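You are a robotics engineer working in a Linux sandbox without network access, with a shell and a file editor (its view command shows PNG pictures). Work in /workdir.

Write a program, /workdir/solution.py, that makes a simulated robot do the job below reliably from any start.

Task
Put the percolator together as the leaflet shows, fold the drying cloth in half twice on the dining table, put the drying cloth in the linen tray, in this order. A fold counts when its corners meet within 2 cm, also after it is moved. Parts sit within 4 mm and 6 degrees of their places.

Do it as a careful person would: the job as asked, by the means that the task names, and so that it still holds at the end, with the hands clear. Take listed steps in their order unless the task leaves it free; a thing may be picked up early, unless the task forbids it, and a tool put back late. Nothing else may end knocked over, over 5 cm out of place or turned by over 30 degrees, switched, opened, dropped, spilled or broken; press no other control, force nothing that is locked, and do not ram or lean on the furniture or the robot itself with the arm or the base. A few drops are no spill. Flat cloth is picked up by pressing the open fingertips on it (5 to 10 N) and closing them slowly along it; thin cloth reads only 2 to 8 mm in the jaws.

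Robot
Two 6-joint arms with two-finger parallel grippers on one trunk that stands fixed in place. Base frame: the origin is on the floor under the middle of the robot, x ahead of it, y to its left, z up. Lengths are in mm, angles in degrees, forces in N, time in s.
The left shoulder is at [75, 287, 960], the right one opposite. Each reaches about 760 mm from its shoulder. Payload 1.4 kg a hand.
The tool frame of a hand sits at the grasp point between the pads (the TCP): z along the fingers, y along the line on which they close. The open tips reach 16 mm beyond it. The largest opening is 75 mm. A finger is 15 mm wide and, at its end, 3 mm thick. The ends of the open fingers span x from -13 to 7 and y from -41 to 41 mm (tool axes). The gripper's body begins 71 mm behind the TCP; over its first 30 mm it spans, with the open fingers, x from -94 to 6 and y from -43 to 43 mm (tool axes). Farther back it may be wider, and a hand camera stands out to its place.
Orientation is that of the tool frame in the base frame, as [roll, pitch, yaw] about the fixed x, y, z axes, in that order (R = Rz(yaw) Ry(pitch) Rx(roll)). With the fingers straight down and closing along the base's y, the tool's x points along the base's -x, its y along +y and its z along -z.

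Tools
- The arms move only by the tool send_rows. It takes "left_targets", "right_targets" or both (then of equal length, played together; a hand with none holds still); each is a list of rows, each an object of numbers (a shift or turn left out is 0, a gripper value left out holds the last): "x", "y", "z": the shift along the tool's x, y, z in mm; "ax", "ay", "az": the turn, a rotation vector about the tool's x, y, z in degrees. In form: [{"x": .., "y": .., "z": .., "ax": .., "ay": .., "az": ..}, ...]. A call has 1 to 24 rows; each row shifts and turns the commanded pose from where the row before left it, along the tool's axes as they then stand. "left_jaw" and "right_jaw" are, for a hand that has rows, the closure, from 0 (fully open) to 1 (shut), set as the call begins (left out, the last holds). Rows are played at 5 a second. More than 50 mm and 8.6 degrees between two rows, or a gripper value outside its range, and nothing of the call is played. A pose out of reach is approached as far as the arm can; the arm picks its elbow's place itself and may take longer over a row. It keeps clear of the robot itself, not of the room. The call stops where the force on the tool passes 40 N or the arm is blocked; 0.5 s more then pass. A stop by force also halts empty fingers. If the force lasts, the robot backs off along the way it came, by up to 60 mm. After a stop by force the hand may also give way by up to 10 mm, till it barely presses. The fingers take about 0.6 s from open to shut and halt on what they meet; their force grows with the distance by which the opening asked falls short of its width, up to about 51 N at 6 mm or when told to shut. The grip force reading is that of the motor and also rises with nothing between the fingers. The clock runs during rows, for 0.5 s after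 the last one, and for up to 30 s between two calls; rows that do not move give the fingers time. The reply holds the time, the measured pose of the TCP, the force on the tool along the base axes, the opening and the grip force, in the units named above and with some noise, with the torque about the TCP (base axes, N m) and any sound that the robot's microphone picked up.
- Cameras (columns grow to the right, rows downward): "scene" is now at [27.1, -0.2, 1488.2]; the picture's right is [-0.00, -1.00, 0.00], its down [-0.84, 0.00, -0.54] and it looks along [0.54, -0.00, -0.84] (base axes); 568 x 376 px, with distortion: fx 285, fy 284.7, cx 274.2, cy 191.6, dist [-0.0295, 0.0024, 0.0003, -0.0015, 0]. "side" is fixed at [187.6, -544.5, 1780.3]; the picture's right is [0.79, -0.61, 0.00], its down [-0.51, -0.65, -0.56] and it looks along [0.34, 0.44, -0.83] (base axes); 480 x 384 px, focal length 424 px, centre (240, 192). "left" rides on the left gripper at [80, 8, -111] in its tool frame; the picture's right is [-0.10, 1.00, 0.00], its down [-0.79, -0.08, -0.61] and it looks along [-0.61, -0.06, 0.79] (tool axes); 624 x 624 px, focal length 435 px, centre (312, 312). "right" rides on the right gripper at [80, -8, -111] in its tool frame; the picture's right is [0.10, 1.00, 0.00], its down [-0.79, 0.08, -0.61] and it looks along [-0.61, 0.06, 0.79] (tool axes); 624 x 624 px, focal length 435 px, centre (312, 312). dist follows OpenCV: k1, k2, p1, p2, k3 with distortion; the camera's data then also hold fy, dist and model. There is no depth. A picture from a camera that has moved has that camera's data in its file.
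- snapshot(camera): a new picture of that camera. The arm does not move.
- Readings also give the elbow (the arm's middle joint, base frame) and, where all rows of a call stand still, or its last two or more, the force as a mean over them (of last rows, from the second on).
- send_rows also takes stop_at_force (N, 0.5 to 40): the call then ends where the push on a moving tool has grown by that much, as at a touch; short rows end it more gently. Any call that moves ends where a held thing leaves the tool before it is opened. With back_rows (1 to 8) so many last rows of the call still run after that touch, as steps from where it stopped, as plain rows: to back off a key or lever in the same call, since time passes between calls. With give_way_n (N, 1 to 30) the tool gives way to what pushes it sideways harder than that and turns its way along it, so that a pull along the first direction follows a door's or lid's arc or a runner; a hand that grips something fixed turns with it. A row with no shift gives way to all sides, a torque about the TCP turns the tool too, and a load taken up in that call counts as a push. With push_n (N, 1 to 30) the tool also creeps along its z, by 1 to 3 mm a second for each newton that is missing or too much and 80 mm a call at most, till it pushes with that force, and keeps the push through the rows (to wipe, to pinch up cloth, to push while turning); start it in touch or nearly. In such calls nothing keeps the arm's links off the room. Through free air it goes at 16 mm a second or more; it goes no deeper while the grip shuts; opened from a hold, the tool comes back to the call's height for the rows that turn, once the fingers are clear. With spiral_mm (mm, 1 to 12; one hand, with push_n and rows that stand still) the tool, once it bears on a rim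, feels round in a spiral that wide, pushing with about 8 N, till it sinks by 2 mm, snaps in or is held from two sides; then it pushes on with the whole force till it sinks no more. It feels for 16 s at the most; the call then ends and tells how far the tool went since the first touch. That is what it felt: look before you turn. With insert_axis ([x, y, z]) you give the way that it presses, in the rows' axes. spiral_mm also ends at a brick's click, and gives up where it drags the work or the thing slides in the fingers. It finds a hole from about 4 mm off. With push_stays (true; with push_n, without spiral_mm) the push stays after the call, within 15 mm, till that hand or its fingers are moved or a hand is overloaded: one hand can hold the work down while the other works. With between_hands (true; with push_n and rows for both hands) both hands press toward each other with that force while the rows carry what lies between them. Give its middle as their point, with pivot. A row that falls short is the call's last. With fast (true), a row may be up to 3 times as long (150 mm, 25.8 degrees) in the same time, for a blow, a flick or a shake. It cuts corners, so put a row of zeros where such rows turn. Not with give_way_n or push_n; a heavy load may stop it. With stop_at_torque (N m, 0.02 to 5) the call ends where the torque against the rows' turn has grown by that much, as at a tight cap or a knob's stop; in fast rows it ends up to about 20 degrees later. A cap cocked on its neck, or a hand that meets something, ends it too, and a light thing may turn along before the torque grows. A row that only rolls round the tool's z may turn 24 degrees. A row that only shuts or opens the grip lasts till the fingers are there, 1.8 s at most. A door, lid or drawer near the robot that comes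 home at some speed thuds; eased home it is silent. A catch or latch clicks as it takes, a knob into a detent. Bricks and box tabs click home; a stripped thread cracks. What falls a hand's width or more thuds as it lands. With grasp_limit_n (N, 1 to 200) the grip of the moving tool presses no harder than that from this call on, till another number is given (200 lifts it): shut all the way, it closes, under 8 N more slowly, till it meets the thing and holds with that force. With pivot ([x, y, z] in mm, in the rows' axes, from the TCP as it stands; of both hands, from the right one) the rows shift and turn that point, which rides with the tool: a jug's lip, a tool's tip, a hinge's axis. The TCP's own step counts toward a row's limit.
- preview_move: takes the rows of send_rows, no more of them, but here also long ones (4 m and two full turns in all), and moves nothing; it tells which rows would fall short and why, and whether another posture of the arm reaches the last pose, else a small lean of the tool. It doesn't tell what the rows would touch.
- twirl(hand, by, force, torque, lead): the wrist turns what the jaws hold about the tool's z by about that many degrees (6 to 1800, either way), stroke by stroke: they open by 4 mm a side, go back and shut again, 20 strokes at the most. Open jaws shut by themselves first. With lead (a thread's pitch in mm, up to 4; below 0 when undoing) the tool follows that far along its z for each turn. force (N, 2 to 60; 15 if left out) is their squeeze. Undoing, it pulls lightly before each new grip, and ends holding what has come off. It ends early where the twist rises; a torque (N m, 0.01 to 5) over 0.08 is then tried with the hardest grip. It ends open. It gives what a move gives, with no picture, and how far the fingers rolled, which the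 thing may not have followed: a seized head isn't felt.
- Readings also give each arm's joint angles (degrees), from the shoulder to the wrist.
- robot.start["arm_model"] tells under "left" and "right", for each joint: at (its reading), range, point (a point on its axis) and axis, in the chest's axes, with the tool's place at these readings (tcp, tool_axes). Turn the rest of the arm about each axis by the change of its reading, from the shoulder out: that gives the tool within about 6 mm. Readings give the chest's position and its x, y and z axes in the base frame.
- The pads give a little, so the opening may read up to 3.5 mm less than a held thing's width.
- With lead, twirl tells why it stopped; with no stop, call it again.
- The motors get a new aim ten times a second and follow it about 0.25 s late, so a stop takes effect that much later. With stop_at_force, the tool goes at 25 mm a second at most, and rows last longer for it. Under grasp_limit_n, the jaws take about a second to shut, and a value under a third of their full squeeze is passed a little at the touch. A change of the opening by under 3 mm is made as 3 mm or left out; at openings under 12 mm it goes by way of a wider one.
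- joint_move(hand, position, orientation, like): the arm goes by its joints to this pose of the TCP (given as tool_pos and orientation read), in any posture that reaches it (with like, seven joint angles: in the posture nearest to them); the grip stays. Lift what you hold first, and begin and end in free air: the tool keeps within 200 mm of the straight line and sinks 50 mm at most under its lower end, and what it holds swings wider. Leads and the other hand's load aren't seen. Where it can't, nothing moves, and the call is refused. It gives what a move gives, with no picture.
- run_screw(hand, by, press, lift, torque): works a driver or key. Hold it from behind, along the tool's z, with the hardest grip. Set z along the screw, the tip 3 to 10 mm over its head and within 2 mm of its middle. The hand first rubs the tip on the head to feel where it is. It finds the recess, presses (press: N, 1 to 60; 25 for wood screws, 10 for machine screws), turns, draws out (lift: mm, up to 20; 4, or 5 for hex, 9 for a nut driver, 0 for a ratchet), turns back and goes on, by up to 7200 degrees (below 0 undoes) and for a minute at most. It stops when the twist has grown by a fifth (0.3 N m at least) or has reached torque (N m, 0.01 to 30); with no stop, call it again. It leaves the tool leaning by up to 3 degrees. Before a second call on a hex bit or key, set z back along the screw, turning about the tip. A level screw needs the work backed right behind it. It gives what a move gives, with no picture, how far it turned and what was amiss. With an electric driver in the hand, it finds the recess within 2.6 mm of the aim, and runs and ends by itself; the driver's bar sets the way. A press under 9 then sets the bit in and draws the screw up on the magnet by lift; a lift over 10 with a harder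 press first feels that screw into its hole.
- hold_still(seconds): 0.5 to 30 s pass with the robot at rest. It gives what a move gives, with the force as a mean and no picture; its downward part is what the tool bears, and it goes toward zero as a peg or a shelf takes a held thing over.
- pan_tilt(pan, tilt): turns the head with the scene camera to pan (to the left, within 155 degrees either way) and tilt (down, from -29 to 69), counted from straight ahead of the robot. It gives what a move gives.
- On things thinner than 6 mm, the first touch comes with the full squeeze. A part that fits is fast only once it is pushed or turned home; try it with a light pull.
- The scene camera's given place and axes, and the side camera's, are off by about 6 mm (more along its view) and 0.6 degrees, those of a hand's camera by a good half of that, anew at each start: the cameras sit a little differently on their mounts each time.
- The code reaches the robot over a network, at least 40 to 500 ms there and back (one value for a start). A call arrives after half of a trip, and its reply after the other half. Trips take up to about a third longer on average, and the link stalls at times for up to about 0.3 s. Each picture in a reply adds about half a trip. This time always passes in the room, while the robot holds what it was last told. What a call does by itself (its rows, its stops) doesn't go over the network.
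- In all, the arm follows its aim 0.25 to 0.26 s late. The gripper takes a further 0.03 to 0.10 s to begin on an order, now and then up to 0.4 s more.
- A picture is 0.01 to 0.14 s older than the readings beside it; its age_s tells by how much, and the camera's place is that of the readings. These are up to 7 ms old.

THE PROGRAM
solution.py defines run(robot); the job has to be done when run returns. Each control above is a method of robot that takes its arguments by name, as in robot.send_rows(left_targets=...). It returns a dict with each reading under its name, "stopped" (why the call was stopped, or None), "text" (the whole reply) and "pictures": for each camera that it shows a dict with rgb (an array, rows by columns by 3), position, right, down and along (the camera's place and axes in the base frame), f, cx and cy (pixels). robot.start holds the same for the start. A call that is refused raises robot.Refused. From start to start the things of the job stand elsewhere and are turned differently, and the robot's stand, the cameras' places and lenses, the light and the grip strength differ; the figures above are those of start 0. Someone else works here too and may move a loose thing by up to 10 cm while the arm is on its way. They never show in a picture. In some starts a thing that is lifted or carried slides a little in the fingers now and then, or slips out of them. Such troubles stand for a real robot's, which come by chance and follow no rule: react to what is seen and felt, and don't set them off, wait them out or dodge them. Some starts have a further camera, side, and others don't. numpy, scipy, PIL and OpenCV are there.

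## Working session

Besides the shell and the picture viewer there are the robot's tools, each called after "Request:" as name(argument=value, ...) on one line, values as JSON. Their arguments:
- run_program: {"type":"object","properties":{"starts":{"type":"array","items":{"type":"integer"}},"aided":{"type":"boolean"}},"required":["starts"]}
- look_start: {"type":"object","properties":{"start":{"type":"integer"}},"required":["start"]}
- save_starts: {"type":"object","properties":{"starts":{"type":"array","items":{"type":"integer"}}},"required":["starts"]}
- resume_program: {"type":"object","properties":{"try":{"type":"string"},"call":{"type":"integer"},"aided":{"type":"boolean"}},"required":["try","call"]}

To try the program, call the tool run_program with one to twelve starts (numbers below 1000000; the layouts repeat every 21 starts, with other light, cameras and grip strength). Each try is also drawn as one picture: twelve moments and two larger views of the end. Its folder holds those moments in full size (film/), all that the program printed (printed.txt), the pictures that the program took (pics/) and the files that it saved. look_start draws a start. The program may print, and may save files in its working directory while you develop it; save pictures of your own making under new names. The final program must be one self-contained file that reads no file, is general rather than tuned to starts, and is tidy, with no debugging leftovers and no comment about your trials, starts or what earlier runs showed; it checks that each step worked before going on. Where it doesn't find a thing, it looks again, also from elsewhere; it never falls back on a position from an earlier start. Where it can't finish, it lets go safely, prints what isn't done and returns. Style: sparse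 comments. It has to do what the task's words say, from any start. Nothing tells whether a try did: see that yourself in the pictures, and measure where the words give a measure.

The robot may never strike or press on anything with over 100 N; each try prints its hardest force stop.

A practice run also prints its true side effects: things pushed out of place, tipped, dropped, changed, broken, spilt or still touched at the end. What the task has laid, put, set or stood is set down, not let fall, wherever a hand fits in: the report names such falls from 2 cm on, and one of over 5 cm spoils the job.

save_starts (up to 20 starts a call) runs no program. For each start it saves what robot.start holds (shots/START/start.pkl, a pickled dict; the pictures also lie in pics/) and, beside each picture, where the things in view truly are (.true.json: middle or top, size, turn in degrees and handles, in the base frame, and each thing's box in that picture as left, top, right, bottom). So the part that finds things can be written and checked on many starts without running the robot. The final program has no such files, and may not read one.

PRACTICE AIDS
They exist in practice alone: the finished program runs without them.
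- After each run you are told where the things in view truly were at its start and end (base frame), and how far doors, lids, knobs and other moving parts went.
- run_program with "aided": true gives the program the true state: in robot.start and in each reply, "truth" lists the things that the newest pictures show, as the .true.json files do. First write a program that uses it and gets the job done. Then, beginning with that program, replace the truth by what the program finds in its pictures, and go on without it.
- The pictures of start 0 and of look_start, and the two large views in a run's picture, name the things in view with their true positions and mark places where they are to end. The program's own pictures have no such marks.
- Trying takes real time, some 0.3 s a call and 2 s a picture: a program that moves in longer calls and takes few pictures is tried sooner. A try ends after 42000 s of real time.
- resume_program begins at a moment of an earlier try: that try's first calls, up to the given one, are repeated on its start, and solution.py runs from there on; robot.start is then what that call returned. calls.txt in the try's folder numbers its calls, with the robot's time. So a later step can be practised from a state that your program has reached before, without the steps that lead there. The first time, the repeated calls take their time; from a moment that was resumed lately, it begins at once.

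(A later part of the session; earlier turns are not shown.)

```bash
cd /workdir && cat dev/src/e_find.py dev/src/c_room.py
```

```text
BY_SIZE = ("pot", "lid", "cup", "plate", "stem", "knob", "spring")
SPOTS = grid(np.arange(190, 860, 4), np.arange(-660, 240, 4), [TABLE]).reshape(-1, 3)


class Finder(Driver):
    """Finds the things on the table, and finds them again when they have been moved."""

    def __init__(self, robot):
        super().__init__(robot)
        self.scene, self.pot_votes, self.first_places = None, np.zeros(36), []

    def survey(self):
        for arm in self.arms.values():
            self.park(arm)
            self.calibrate(arm)
        self.overview()
        for name in BY_SIZE:
            if not self.parts[name].sure:
                self.locate(self.parts[name])
        self.first_places = [part.at() for part in self.parts.values()]
        track(self.scene, self.loose(), self.covers(self.scene))
        self.find_furniture(self.scene)

    def overview(self):
        self.park(self.right)
        self.scene = self.view("scene")
        self.find_furniture(self.scene)
        for part in self.loose():
            if not part.sure:
                self.search(self.scene, part)
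        self.vote_on_pot(self.scene)
        SHOW(self, self.scene, self.loose(), {})  #D

    def loose(self):
        return [self.parts[name] for name in BY_SIZE if not self.parts[name].carrier]

    def stack(self):
        return [self.parts[name] for name in BY_SIZE if self.parts[name].seated or name == "pot"]

    def find_furniture(self, view):
        tints, tray = view.tints(), self.room.tray
        foot, yaw, score = self.sweep(view, -np.clip(tints[..., 2], -1.2, 0.3), Leaflet.marks(), (480, 820), (-300, 400), range(-20, 21, 10), 0.1)
        LOG("leaflet", foot, yaw, score)  #D
        if score > 0.7:
            self.room.leaflet = Leaflet(foot, yaw)
        warmth = np.clip(-tints[..., 0] - tints[..., 1], -0.05, 0.5)
        place, yaw, score = self.sweep(view, warmth, tray.marks(), (280, 740), (100, 760), range(-90, 90, 10), 0.05)
        LOG("tray", place, yaw, score)  #D
        if score > 0.45:
            tray.put(place, yaw, 8)
            match = track(view, [tray], [])
            LOG("tray fit", match, self.belief["tray"], TRUE("tray"))  #D

    @staticmethod
    def sweep(view, tone, marks, xs, ys, yaws, floor):
        """The place and yaw at which the marks fit best, coarsely and then finely."""
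        xs, ys = np.arange(*xs, 12), np.arange(*ys, 12)
        for blur in (2.0, 1.5):
            tries, smooth = grid(xs, ys, [TABLE]).reshape(-1, 3), cv2.GaussianBlur(tone, (0, 0), blur)
            scores = np.array([view.match(smooth, marks, tries, yaw, floor) for yaw in yaws])
            k, i = np.unravel_index(scores.argmax(), scores.shape)
            place, yaw = tries[i], yaws[k]
            xs, ys, yaws = place[0] + np.arange(-15, 16, 3), place[1] + np.arange(-15, 16, 3), yaw + np.arange(-8, 9, 2)
        return place, yaw, scores.max()

    @staticmethod
    def colour_fit(view, part, places):
        tone = view.likeness(part.name) - view.likeness("table")
        return view.match(tone, part.shape.marks(), places, heading(places - view.pose()[0]), 0.8)

    def follow(self, view, parts):
        """Fit these parts to a picture. Once the lid hides the pot, it speaks for it."""
        lid = self.parts["lid"]
        covered = lid.seated and lid.carrier in parts
        matches = track(view, [lid] * covered + [part for part in parts if not (covered and part is lid)], self.covers(view))
        if covered and (matches["lid"] or 0) > (matches["pot"] or 0):
            matches["pot"] = matches["lid"]
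        return matches

    def search(self, view, part):
        """Look for a part anywhere in a picture: its colour proposes places, its edges decide."""
        eye, pixels = view.pose()[0], view.project(SPOTS + part.shape.height / 4 * UP)
        glow = cv2.dilate(view.likeness(part.name) * view.free(), None, iterations=4)
        coloured = view.shows(pixels) & (sample(glow, pixels.reshape(2, -1, 2)).ravel() > 0.4)
        places, behind = SPOTS[coloured], view.cast(pixels[coloured])
        others = [cover for cover in self.covers(view) if cover not in (self.stack() if part.name == "pot" else [part])]
        for other in others:
            free = ~other.hides(behind, eye)
            if other in self.room.standing():
                free &= norm((places - other.at())[:, :2]) > other.shape.radius + part.shape.radius - 8
            places, behind = places[free], behind[free]
        if not len(places):
            return False
        scores, before, known, best = self.colour_fit(view, part, places), self.belief.save(), part.known, (0, None)
        for _ in range(4):
            place, score = places[scores.argmax()], scores.max()
            if score < (0.5 if view.arm else 0.3):
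                break
            scores[norm(places - place) < part.shape.radius + 12] = 0
            part.put(place, 40)
            middle = part.at(part.shape.height / 2)
            sight = view.motion(middle[None])[0] @ (part.twist() - view.twist())
            self.belief.update(self.belief.save(), sight * norm(middle - eye) / view.f / (2 + part.shape.height / 40), np.zeros(2))
            match = self.follow(view, [part])[part.name] or 0
            LOG("    candidate", part.name, place[:2], score, match)  #D
            if match > 0.62 and match + score > best[0]:
                best = match + score, self.belief.save()
            self.belief.restore(before)
        part.known = known or bool(best[0])
        if best[0]:
            self.belief.restore(best[1])
            self.belief.loosen([part.name], [1, 1, 0, 0, 0])
            part.sure = bool(view.arm)
            LOG("found", part.name, view.name, part.at())  #D
            if part.name == "pot":
                self.pot_votes *= 0
        return bool(best[0])

    def vote_on_pot(self, view):
        """Which way spout and handle stand out, from all pictures so far."""
        pot, eye = self.parts["pot"], view.pose()[0]
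        if pot.known:
            wings = polyline([(66, 0, 45), (76, 0, 62), (76, 0, 92)], 6)
            points = np.vstack([wings, wings * [-1, 1, 1]]) @ rot(np.outer(np.arange(36) * 5 * DEG, UP)).swapaxes(-1, -2) + pot.at()
            pixels = view.project(points)
            counted = view.shows(pixels) & (sample(view.free(), pixels) > 0.9)
            for part in self.room.standing():
                counted[counted] = ~part.hides(view.cast(pixels[counted]), eye)
            tone = cv2.dilate(np.maximum(view.likeness("pot"), view.tints()[..., 2] < -1.2), None)
            self.pot_votes += ((sample(tone, pixels) - 0.4) * counted).sum(1)
            self.room.pot_yaw = 5.0 * self.pot_votes.argmax()

    def scan(self, view, wanted=None):
        """Fit all loose parts to a hand's picture, and search it for those that are not where they were."""
        parts = [part for part in self.loose() if part.sure]
        for part in parts:
            self.belief.loosen([part.name], [0.4, 0.4, 0, 0, 0])
        matches = self.follow(view, parts)
        for part in self.loose():
            match = matches.get(part.name)
            if match is not None and match < MATCH and self.in_plain_sight(view, part):
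                LOG("DOUBT", part.name, match)  #D
                part.sure = False
            if (not part.sure or part is wanted and (match or 0) < MATCH) and self.search(view, part):
                matches[part.name] = 1.0
        for part in self.loose():
            if part.known and not part.sure and part.name not in matches:
                before, match = self.belief.save(), self.follow(view, [part])[part.name] or 0
                part.sure = match > 0.75 and self.colour_fit(view, part, part.at()[None])[0] > 0.2
                if part.sure:
                    matches[part.name] = match
                else:
                    self.belief.restore(before)
        SHOW(self, view, self.loose(), matches)  #D
        if (matches.get("pot") or 0) > MATCH:
            self.vote_on_pot(view)
        return matches

    def in_plain_sight(self, view, part):
        points = part.shape.marks()[0][:48] + part.at()
        seen = view.shows(view.project(points))
        for cover in self.covers(view):
            if cover is not part:
                seen[seen] = ~cover.hides(points[seen], view.pose()[0])
        return seen.mean() > 0.7

    def lookout(self, arm, target, swing=0.0, height=185.0):
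        """A picture from where this hand's camera has a clear view of the target."""
        swings, pitches = grid(np.arange(-60, 61, 15), np.arange(-14, 56, 8)).reshape(-1, 2).T
        R = facing(heading(target - arm.base) + swings, pitches)
        p = target + height * R[..., 2] / R[:, 2:, 2]
        q, miss = arm.solve(p, R)
        cost = (np.abs(swings - swing) + np.abs(pitches - 10) + 1000 * (miss > 1)
                + 10 * np.maximum(35 - self.room.clearance(arm, q), 0))
        rim = target + 12 * level(np.arange(0, 360, 90)) + 4 * UP
        for part in self.room.standing():
            if norm((part.at() - target)[:2]) > 25:
                cost += [150 * part.hides(rim, eye).mean() for eye in p + R @ arm.mount[0]]
        self.travel(arm, p[cost.argmin()], R[cost.argmin()])
        return self.view(arm.side)

    def locate(self, part):
        """Make sure of where a part stands, looking from more and more places."""
        part.sure = False
        for attempt in range(3):
            for swing in (0, 45, -45):
                if part.known and not part.sure:
                    self.scan(self.lookout(self.right, part.at() * [1, 1, 0] + TABLE * UP, swing), part)
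            if part.sure:
                return
            part.known, pot = part.name == "pot" and part.known, self.parts["pot"]
            if attempt == 1:
                middle = pot.at() if pot.known else self.right.base * [0, 1, 0] + [450, 0, TABLE]
                for yaw, swing in ((0, 45), (-40, -45), (40, 45), (-100, 0), (180, 0), (110, 0)):
                    self.scan(self.lookout(self.right, middle + 150 * level(yaw), swing), part)
                    if part.sure:
                        return
            elif attempt == 0:
                self.overview()
        raise Trouble(f"the {part.name} was not found")


def box_distance(points, middle, half, yaw=0.0):
    beyond = np.abs((points - middle) @ rot(UP * yaw * DEG)) - half
    return norm(np.maximum(beyond, 0)) + np.minimum(beyond.max(-1), 0)


def hand_balls(arm, width):
    """Balls (x, y, z, radius) that outline a hand in its tool frame."""
    balls = []
    for z, side in itertools.product(np.r_[16:-50:-4, -57, -63, -69], (-1, 1)):
        thick, far = (np.interp(z, Fingers.DEPTHS, v) for v in (Fingers.THICKNESS, Fingers.FAR_SIDE))
        corners = [(5.4, thick), (far, 0), (far, thick)] + [(5.4, 0), (far / 3, thick), (far / 1.5, thick)] * int(z % 12 == 4 or z < -50)
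        balls += [(x, side * (width / 2 + y), z, 0) for x, y in corners]
    balls += [(x, y, -76, 10) for x in (-86, -65, -44, -23, -2) for y in (-36, -12, 12, 36)]
    balls += [(x, y, -102, 16) for x in (-80, -44, -8) for y in (-30, 30)]
    balls += [(-44, 0, -125, 36), (-44, 0, -165, 36), (5, 0, -130, 13), (30, 0, -130, 13), (55, 0, -130, 13)]
    return np.array(balls + [(87, -9 * arm.mirror, -123, 20)])


class Room:
    """What stands about, for keeping the arms clear of it."""

    def __init__(self, belief):
        self.parts = {name: Part(name, belief) for name in SHAPES}
        self.arms = {}
        self.pot_yaw, self.leaflet, self.tray = 0.0, None, Tray("tray", belief)

    def standing(self):
        return [part for part in self.parts.values() if part.known and not isinstance(part.carrier, Arm)]

    def distance(self, points, skip=()):
        """From these points to the nearest thing other than the table."""
        gaps = [box_distance(points, [0, 0, 600], [162, 470, 268])]
        for part in self.standing():
            if part not in skip:
                p, R = part.pose()
                gaps.append(part.shape.distance((points - p) @ R))
        if self.parts["pot"].known:
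            x, y, z = np.moveaxis((points - self.parts["pot"].at()) @ rot(UP * self.pot_yaw * DEG), -1, 0)
            wings = np.hypot(np.maximum(np.abs(x) - 85, 0), np.maximum(np.abs(z - 68) - 39, 0))
            gaps.append(np.hypot(np.hypot(wings, np.maximum(52 - np.abs(x), 0)), y) - 8)
        if self.leaflet:
            gaps.append(self.leaflet.distance(points))
        if self.tray.known and self.tray not in skip:
            p, R = self.tray.pose()
            gaps.append(box_distance(points, p, np.r_[Tray.HALF, Tray.HEIGHT], heading(R[:, 0])))
        return np.min(gaps, 0)

    def balls(self, arm, q, width=None, load=True):
        """Centres and radii of the balls that outline an arm and its load, for a batch of joint angles."""
        p, R, axes, joints = arm.true_chain(q)
        balls = hand_balls(arm, arm.width if width is None else width)
        if load and arm.load:
            (tool_p, tool_R), (load_p, load_R) = arm.pose(), arm.load.pose()
            skin = np.array([r * level(yaw) + z * UP for r, z in arm.load.shape.section if z == 0 or r > 20
                             for yaw in range(0, 360, 45)])
            balls = np.vstack([balls, np.c_[(skin @ load_R.T + load_p - tool_p) @ tool_R, np.zeros(len(skin))]])
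        links = np.concatenate([joints[..., 3:5, :], joints[..., 4:5, :] - 25 * axes[..., 4:5, :] * arm.mirror,
                                (joints[..., 2:3, :] + 2 * joints[..., 3:4, :]) / 3], -2)
        centres = np.concatenate([balls[:, :3] @ R.swapaxes(-1, -2) + p[..., None, :], links], -2)
        return centres, np.r_[balls[:, 3], 45, 38, 38, 42]

    def clearance(self, arm, q, width=None, skip=(), load=True, table=0.0):
        """Least gap between an arm and all else; the fingers' gap to the table counts as greater by `table`."""
        centres, radii = self.balls(arm, q, width, load)
        gaps = np.minimum(self.distance(centres, skip), centres[..., 2] - TABLE + table * (radii == 0)) - radii
        gaps = np.minimum(gaps, norm((centres - arm.base)[..., :2]) - radii - 32 + np.maximum(centres[..., 2] - 1050, 0))
        other = self.arms["left" if arm.side == "right" else "right"]
        theirs, their_radii = self.balls(other, other.q)
        big, their_big = radii > 15, their_radii > 15
        apart = norm(centres[..., big, None, :] - theirs[their_big]) - radii[big, None] - their_radii[their_big]
        return np.minimum(gaps.min(-1), apart.min((-1, -2)) - 25)

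    def route(self, arm, goal, margin=20.0):
        """Joint angles from here to the goal, by way of raised poses where the direct way is not clear."""
        ends, stops = np.array([arm.q, goal]), []
        for q in ends:
            p, R = arm.true_chain(q)[:2]
            inward = unit((arm.base - p) * [1, 1, 0])
            shifts = [up * UP + back * inward for up in (30, 70, 120, 180, 250) for back in (0, 50, 120)]
            stops.append([q] + list(arm.solve(p + np.array(shifts), R, lever=25)[0]))
        allowed = np.minimum(self.clearance(arm, ends) - 0.5, margin)
        tips, known = arm.true_chain(ends)[0], {}

        def leg(a, b):
            if (a, b) not in known:
                first, last = stops[a[0]][a[1]], stops[b[0]][b[1]]
                qs = np.linspace(first, last, int(np.abs(last - first).max() / 0.03) + 2)
                away = norm(arm.true_chain(qs)[0][:, None] - tips)
                wanted = np.minimum((allowed + 0.25 * np.maximum(away - 25, 0)).min(1), margin)
                known[a, b] = (self.clearance(arm, qs) - wanted).min(), qs
            return known[a, b]

        places = [arm.true_chain(np.array(qs))[0] for qs in stops]
        ways = sorted(itertools.product(range(len(stops[0])), repeat=2), key=lambda w: norm(
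            np.diff([tips[0], places[0][w[0]], places[1][w[1]], tips[1]], axis=0)).sum())
        best = -np.inf, None
        for i, j in ways:
            legs, worst = [((0, 0), (0, i)), ((1, j), (1, 0)), ((0, i), (1, j))], np.inf
            for a, b in legs:
                worst = min(worst, leg(a, b)[0]) if worst > best[0] else worst
            if worst > best[0]:
                best = worst, np.vstack([leg(*legs[k])[1] for k in (0, 2, 1)])
            if worst >= 0:
                break
        LOG("route", i, j, round(best[0], 1), allowed)  #D
        if best[0] < -0.8 * margin:
            raise Trouble(f"no clear way for the {arm.side} arm")
        return best[1]
```

```bash
cd /workdir && cat dev/src/f_assemble.py
```

```text
# Per part: the height of the fingertips on it and its width there; the heights of its foot over the table where it
# meets what takes it and where it is seated; what takes it, and its play there.
Step = namedtuple("Step", "grip width entry seat taker play")
STEPS = {
    "stem": Step(106.0, 9.6, 115.0, 4.0, "pot", 1.7),
    "spring": Step(6.0, 17.2, 135.0, 55.0, "stem", 0.7),
    "cup": Step(27.0, 58.0, 135.0, 75.0, "stem", 0.35),
    "plate": Step(5.5, 22.0, 135.0, 115.0, "stem", 0.35),
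    "lid": Step(35.0, 29.0, 115.0, 108.0, "pot", 1.2),
    "knob": Step(10.5, 29.7, 153.6, 145.4, "lid", 0.5),
}
PITCHES = np.arange(0.0, 61.0, 5.0)
SWINGS = np.arange(-100.0, 101.0, 10.0)


def grip_place(name, foot, R):
    return foot + (STEPS[name].grip + 0.35 * jaw_gap(name) * np.abs(R[..., 2:, 1])) * UP - 15 * R[..., 2]


def jaw_gap(name):
    return min(STEPS[name].width + 20, 75)


def held_pitch(part):
    return np.abs(PITCHES - np.arccos(-part.frame[2, 2]) / DEG).argmin()


class Assembler(Finder):
    """Stacks the parts in the pot with the right hand."""

    def stances(self, name, foot, lifts, width, wanted, skip, lean=0.0):
        """For every pitch: the cost and the tool axes of the best stance to hold a part on a plumb line over foot."""
        arm, yaws = self.right, heading(foot - self.right.base) + SWINGS
        R = rot(level(yaws) * lean * DEG) @ facing(yaws, PITCHES[:, None])
        q, miss = arm.solve(grip_place(name, foot + np.reshape(lifts, (-1, 1, 1, 1)) * UP, R), R)
        gap = self.room.clearance(arm, q, width, skip, load=False, table=20).min(0)
        cramped = np.maximum(6 - np.minimum(q - arm.limits[0], arm.limits[1] - q).min((0, -1)) / DEG, 0)
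        cost = (40 * np.square(np.maximum(1 - gap / wanted, 0)) + 100 * (gap < 2) + 200 * (miss.max(0) > 0.5)
                + 1.5 * cramped + 0.05 * np.abs(SWINGS) + 0.4 * abs(lean))
        self.gaps = gap[np.arange(len(PITCHES)), cost.argmin(1)]  #D
        return cost.min(1), R[np.arange(len(PITCHES)), cost.argmin(1)]

    def pick_stances(self, part, foot, leans=(0,)):
        skip = self.stack() + [part] if foot[2] > TABLE + 20 else [part]
        costs, axes = (np.array(column) for column in zip(*(
            self.stances(part.name, foot, (0, 15, 40), jaw_gap(part.name), 14, skip, lean) for lean in leans)))
        return costs.min(0), axes[costs.argmin(0), np.arange(len(PITCHES))]

    def fit_stances(self, part):
        _, width, entry, seat, _, _ = STEPS[part.name]
        lifts = (seat + 12 * (part.name == "spring"), entry, max(entry, 135) + 22)
        return self.stances(part.name, self.parts["pot"].at(), lifts, width + 5, 6, [part] + [p for p in self.stack() if p.seated])

    def plan(self, part):
        """Tool axes for taking the part and for putting it, and the spot for a change of grip where one is needed."""
        pick_cost, pick_R = self.pick_stances(part, part.at(), (0, -12, 12, -24, 24) if part.name == "spring" else (0,))
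        fit_cost, fit_R = self.fit_stances(part)
        fit_cost = fit_cost + 0.25 * np.abs(PITCHES - 10)
        k = (pick_cost + fit_cost).argmin()
        best = pick_cost[k] + fit_cost[k] - 20, pick_R[k], fit_R[k], None
        LOG("plan", PITCHES[k], pick_cost[k], fit_cost[k])  #D
        if pick_cost[k] + fit_cost[k] > (pick_cost + 0.1 * PITCHES).min() + fit_cost.min() + 20:
            for spot in self.free_spots(part):
                spot_cost, spot_R = self.pick_stances(part, spot)
                costs = pick_cost + spot_cost + 0.1 * PITCHES + (spot_cost + fit_cost).min()
                k = costs.argmin()
                if costs[k] < best[0]:
                    best = costs[k], pick_R[k], spot_R[k], spot
                    LOG("plan staged", PITCHES[k], pick_cost[k], spot_cost[k], costs[k], spot)  #D
        if best[0] > 190:
            raise Trouble(f"the {part.name} is out of reach")
        return best[1:]

    def free_spots(self, part, count=8):
        """Bare spots of the table, between the places where things have stood."""
        spots = np.array([a + t * (b - a) for a, b in itertools.permutations(self.first_places, 2) for t in (0, 0.2, 0.4)])
        cloth = np.vstack([self.scene.cloth()[::5], [0, 0, 0]])
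        room = np.minimum(self.room.distance(spots + 15 * UP, [part]), norm(spots[:, None] - cloth).min(1) + 30)
        merit = np.minimum(room - part.shape.radius, 70) - 0.3 * np.abs(norm((spots - self.right.base)[:, :2]) - 430).clip(70)
        merit[room < part.shape.radius + 25] = -np.inf
        for _ in range(count):
            if merit.max() > -np.inf:
                spot = spots[merit.argmax()]
                merit[norm(spots - spot) < 35] = -np.inf
                yield spot

    def sight(self, part):
        """Look at a part that is about to be taken, which must still be where it was."""
        before = part.at()
        self.belief.loosen([part.name], [1.5, 1.5, 0, 0, 0])
        if (self.scan(self.view("right"), part).get(part.name) or 0) < MATCH:
            part.sure = False
        if not part.sure or norm(part.at() - before) > 15:
            raise Trouble(f"the {part.name} is not where it was")

    def pick(self, part, R):
        arm, name = self.right, part.name
        self.jaws(arm, jaw_gap(name))
        self.travel(arm, grip_place(name, part.at() + 42 * UP, R), R)
        for lift in (16, 0):
            self.sight(part)
            self.glide(arm, grip_place(name, part.at() + lift * UP, R), R, 12)
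        self.sight(part)
        self.settle(arm, grip_place(name, part.at(), R), R)
        LOG("miss", (arm.pose()[0] - grip_place(name, part.at(), R)) @ rot(UP * heading(R[:, 1]) * DEG - UP * np.pi / 2))  #D
        self.jaws(arm, 0, rest=8, grasp_limit_n=25)
        LOG("width", arm.width, self.reply["right_grip_force"])  #D
        if not -4.5 < arm.width - STEPS[name].width < 2:
            part.sure = False
            raise Trouble(f"the jaws missed the {name}")
        part.attach(arm)
        arm.load = part
        self.nudge(arm, 30 * UP, step=12)
        self.check(part, first=True)

    def check(self, part, first=False):
        """Measure how the part sits in the hand; tells whether the pot is where it was."""
        arm, belief = self.right, self.belief
        if arm.width < STEPS[part.name].width - 6:
            raise Trouble(f"the {part.name} slipped out")
        view, saved = self.view("right"), belief.save()
        tilts = np.array([0.7, 1] if part.name in ("spring", "knob") else [1.5, 3]) * DEG
        for slid, spread in enumerate(([1 if first else 0.5, 0.7, 0.8, *tilts], [1.5, 1, 5, *(3 * tilts)])):
            belief.reset(part.name, part.hold, spread)
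            match, hold = track(view, [part], self.covers(view))[part.name], belief[part.name].copy()
            belief.restore(saved)
            belief.reset(part.name, hold, np.zeros(5))
            if match is None or match > 0.6:
                break
        if (first or slid) and (match or 0) > MATCH:
            if slid: LOG("SLID", part.hold, hold)  #D
            part.hold = hold
        matches = self.follow_stack(view)
        SHOW(self, view, self.stack() + [part], dict(matches, **{part.name: match}))  #D
        LOG("   off", *self.offset(part), "tilt", part.pose()[1][:2, 2] / DEG, "F", arm.force[2], "hand", hold[:3], hold[3:] / DEG)  #D
        return (matches["pot"] or 0) > MATCH

    def follow_stack(self, view):
        """Fit the pot and the parts in it, which may have shifted within their play."""
        for spread in (0.3, 4.0):
            self.belief.loosen(["pot"], [spread, spread, 0, 0, 0])
            for part in (part for part in self.stack() if part.seated):
                step, shift = STEPS[part.name], 0.7 * self.belief[part.name][:2]
                part.put(np.r_[shift, step.seat - (STEPS[step.taker].seat if step.taker in STEPS else 0)], step.play, part.carrier)
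            matches = self.follow(view, self.stack())
            if matches["pot"] is None or matches["pot"] > MATCH:
                break
        return matches

    def goal(self, part, height):
        """Where on the axis of what takes this part its foot would be at this height over the table."""
        p, R = self.parts[STEPS[part.name].taker].pose()
        return p + R[:, 2] * (TABLE + height - p[2])

    def offset(self, part):
        foot = part.at()
        return (foot - self.goal(part, foot[2] - TABLE))[:2], foot[2] - TABLE

    def steer(self, part, place, hop=True, **options):
        """Bring the held part's foot to a place, upright. A hop leaves the joints' friction alike each time."""
        (foot, R), (tool, tool_R) = part.pose(), self.right.pose()
        turn = np.cross(R[:, 2], UP)
        turn *= hop and norm(turn) > 0.8 * DEG
        via = [7 * UP + 3 * tool_R[:, 1], 3 * UP, 1 * UP] if hop else []
        return self.nudge(self.right, place + rot(turn) @ (tool - foot) - tool, turn, 12, via, rest=2, **options)

    def insert(self, part, bias):
        """Line the part up just over its seat's mouth and lower it; tells whether it went in."""
        entry, arm = STEPS[part.name].entry, self.right
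        for k in range(6):
            self.steer(part, self.goal(part, entry + 2.5 + 3 * (k == 0)) + bias)
            self.check(part)
            offset, height = self.offset(part)
            if norm(offset - bias[:2]) < (0.4 if part.name == "knob" else 0.7) and height < entry + 6:
                break
        self.nudge(arm, (entry - 7 - height) * UP, step=2.5, rest=2)
        self.check(part)
        return self.offset(part)[1] < entry - 3.5

    def lower(self, part, seat):
        """Lower the held part till it bears; gives the height that it has reached."""
        height, stalls = self.offset(part)[1], 0
        while height > seat + 0.3 and stalls < 2:
            target = max(seat - 2.5, height - 25)
            centred = part.name in ("stem", "cup", "lid") and seat > 0 and height < 118 and not stalls
            place = self.parts["pot"].at() if centred else part.at()
            self.steer(part, np.r_[place[:2], TABLE + target], hop=False, stop_at_force=12)
            self.check(part)
            height, before = self.offset(part)[1], height
            stalls += before - height < 1 or height < seat + 1.5
        return height

    def centre(self, cup):
        """By its tube, the cup draws the stem to the middle of the pot."""
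        self.lower(cup, STEPS["cup"].seat + 11)
        for _ in range(4):
            shift = (self.parts["pot"].at() - cup.at()) * [1, 1, 0]
            if norm(shift) > 1.2:
                self.nudge(self.right, shift, rest=2)
                self.check(cup)

    def let_go(self, part, rise):
        self.jaws(self.right, min(STEPS[part.name].width + 7, 75), rest=5)
        self.right.load = None
        part.put(part.at() * [1, 1, 0] + TABLE * UP, 1.5)
        self.nudge(self.right, rise * UP, step=15)

    def set_down(self, part, spot, R):
        arm = self.right
        self.travel(arm, grip_place(part.name, spot + 25 * UP, R), R)
        self.check(part)
        self.steer(part, spot + 12 * UP)
        self.lower(part, 0.0)
        self.let_go(part, 42)

    def fit(self, part, R):
        arm, entry, seat = self.right, STEPS[part.name].entry, STEPS[part.name].seat
        for attempt in range(3):
            self.travel(arm, grip_place(part.name, self.parts["pot"].at(max(entry, 135) + 22), R), R)
            if self.check(part):
                break
            LOG("POT LOST")  #D
            self.locate(self.parts["pot"])
            cost, R = (column[held_pitch(part)] for column in self.fit_stances(part))
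            if cost > 60 or attempt == 2:
                raise Trouble("the pot is not where it was")
        ahead, aside = np.cross(R[:, 1], UP), R[:, 1]
        for x, y in ((0, 0), (0, 0), (1, 0), (-1, 0), (0, 1), (0, -1), (2, 0), (-2, 0), (1, 1), (-1, -1), (1, -1), (-1, 1), (3, 0), (-3, 0)):
            LOG("try", x, y)  #D
            if self.insert(part, (0.7 if part.name == "knob" else 1.3) * (x * ahead + y * aside)):
                if part.name == "cup":
                    self.centre(part)
                if self.lower(part, seat + 13 * (part.name == "spring")) < seat + (18 if part.name == "spring" else 3):
                    self.let_go(part, max(entry - seat + 25, 40))
                    return self.confirm(part)
            self.nudge(arm, (entry + 3 - self.offset(part)[1] + np.clip(arm.p[2] - arm.aim[0][2], 0, 20)) * UP, step=12)
            self.check(part)
        raise Trouble(f"the {part.name} does not go in")

    def confirm(self, part):
        """Look whether a part that was let go has stayed on its seat."""
        part.put(np.zeros(3), 1, self.parts[STEPS[part.name].taker])
        for swing in (None, 30, -30):
            view = self.view("right") if swing is None else self.lookout(self.right, part.at(), swing, 130)
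            matches = self.follow_stack(view)
            SHOW(self, view, self.stack(), matches)  #D
            if (matches[part.name] or 0) > MATCH or not self.in_plain_sight(view, part):
                return
        part.put(part.at() * [1, 1, 0] + TABLE * UP, 20)
        part.known = part.sure = False
        raise Trouble(f"the {part.name} has not stayed in its place")

    def mount(self, part):
        """Take a part to its seat, or to a spot where it can be taken better."""
        for thing in (self.parts["pot"], part):
            if not thing.sure:
                self.locate(thing)
        pick_R, put_R, spot = self.plan(part)
        self.pick(part, pick_R)
        if spot is None:
            self.fit(part, put_R)
        else:
            self.set_down(part, spot, put_R)

    def recover(self, part):
        """After a mishap: rise clear, and end with an empty hand."""
        arm = self.right
        if arm.load and arm.width < STEPS[part.name].width - 6:
            arm.load, part.sure = None, False
            part.put(part.at() * [1, 1, 0] + TABLE * UP, 20)
        elif not arm.load:
            self.jaws(arm, max(arm.width, jaw_gap(part.name)))
        self.nudge(arm, np.clip(TABLE + 180 - arm.pose()[0][2], 10, 110) * UP, step=15)
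        if arm.load:
            self.locate(self.parts["pot"])
            k = held_pitch(part)
            choices = [(cost[k], R[k], spot) for spot in self.free_spots(part, 4) for cost, R in [self.pick_stances(part, spot)]]
            if choices:
                _, R, spot = min(choices, key=lambda choice: choice[0])
                self.set_down(part, spot, R)

    def assemble(self):
        for part in (self.parts[name] for name in STEPS):
            for _ in range(7):
                if not part.seated:
                    KEEP(self, part.name)  #D
                    try:
                        self.mount(part)
                    except Trouble as trouble:
                        LOG("TROUBLE", trouble)  #D
                        self.recover(part)
            if not part.seated:
                raise Trouble(f"the {part.name} is not in its place")
            LOG("SEATED", part.name, part.at() - self.parts["pot"].at(), TRUE(part.name, "pot"))  #D
```

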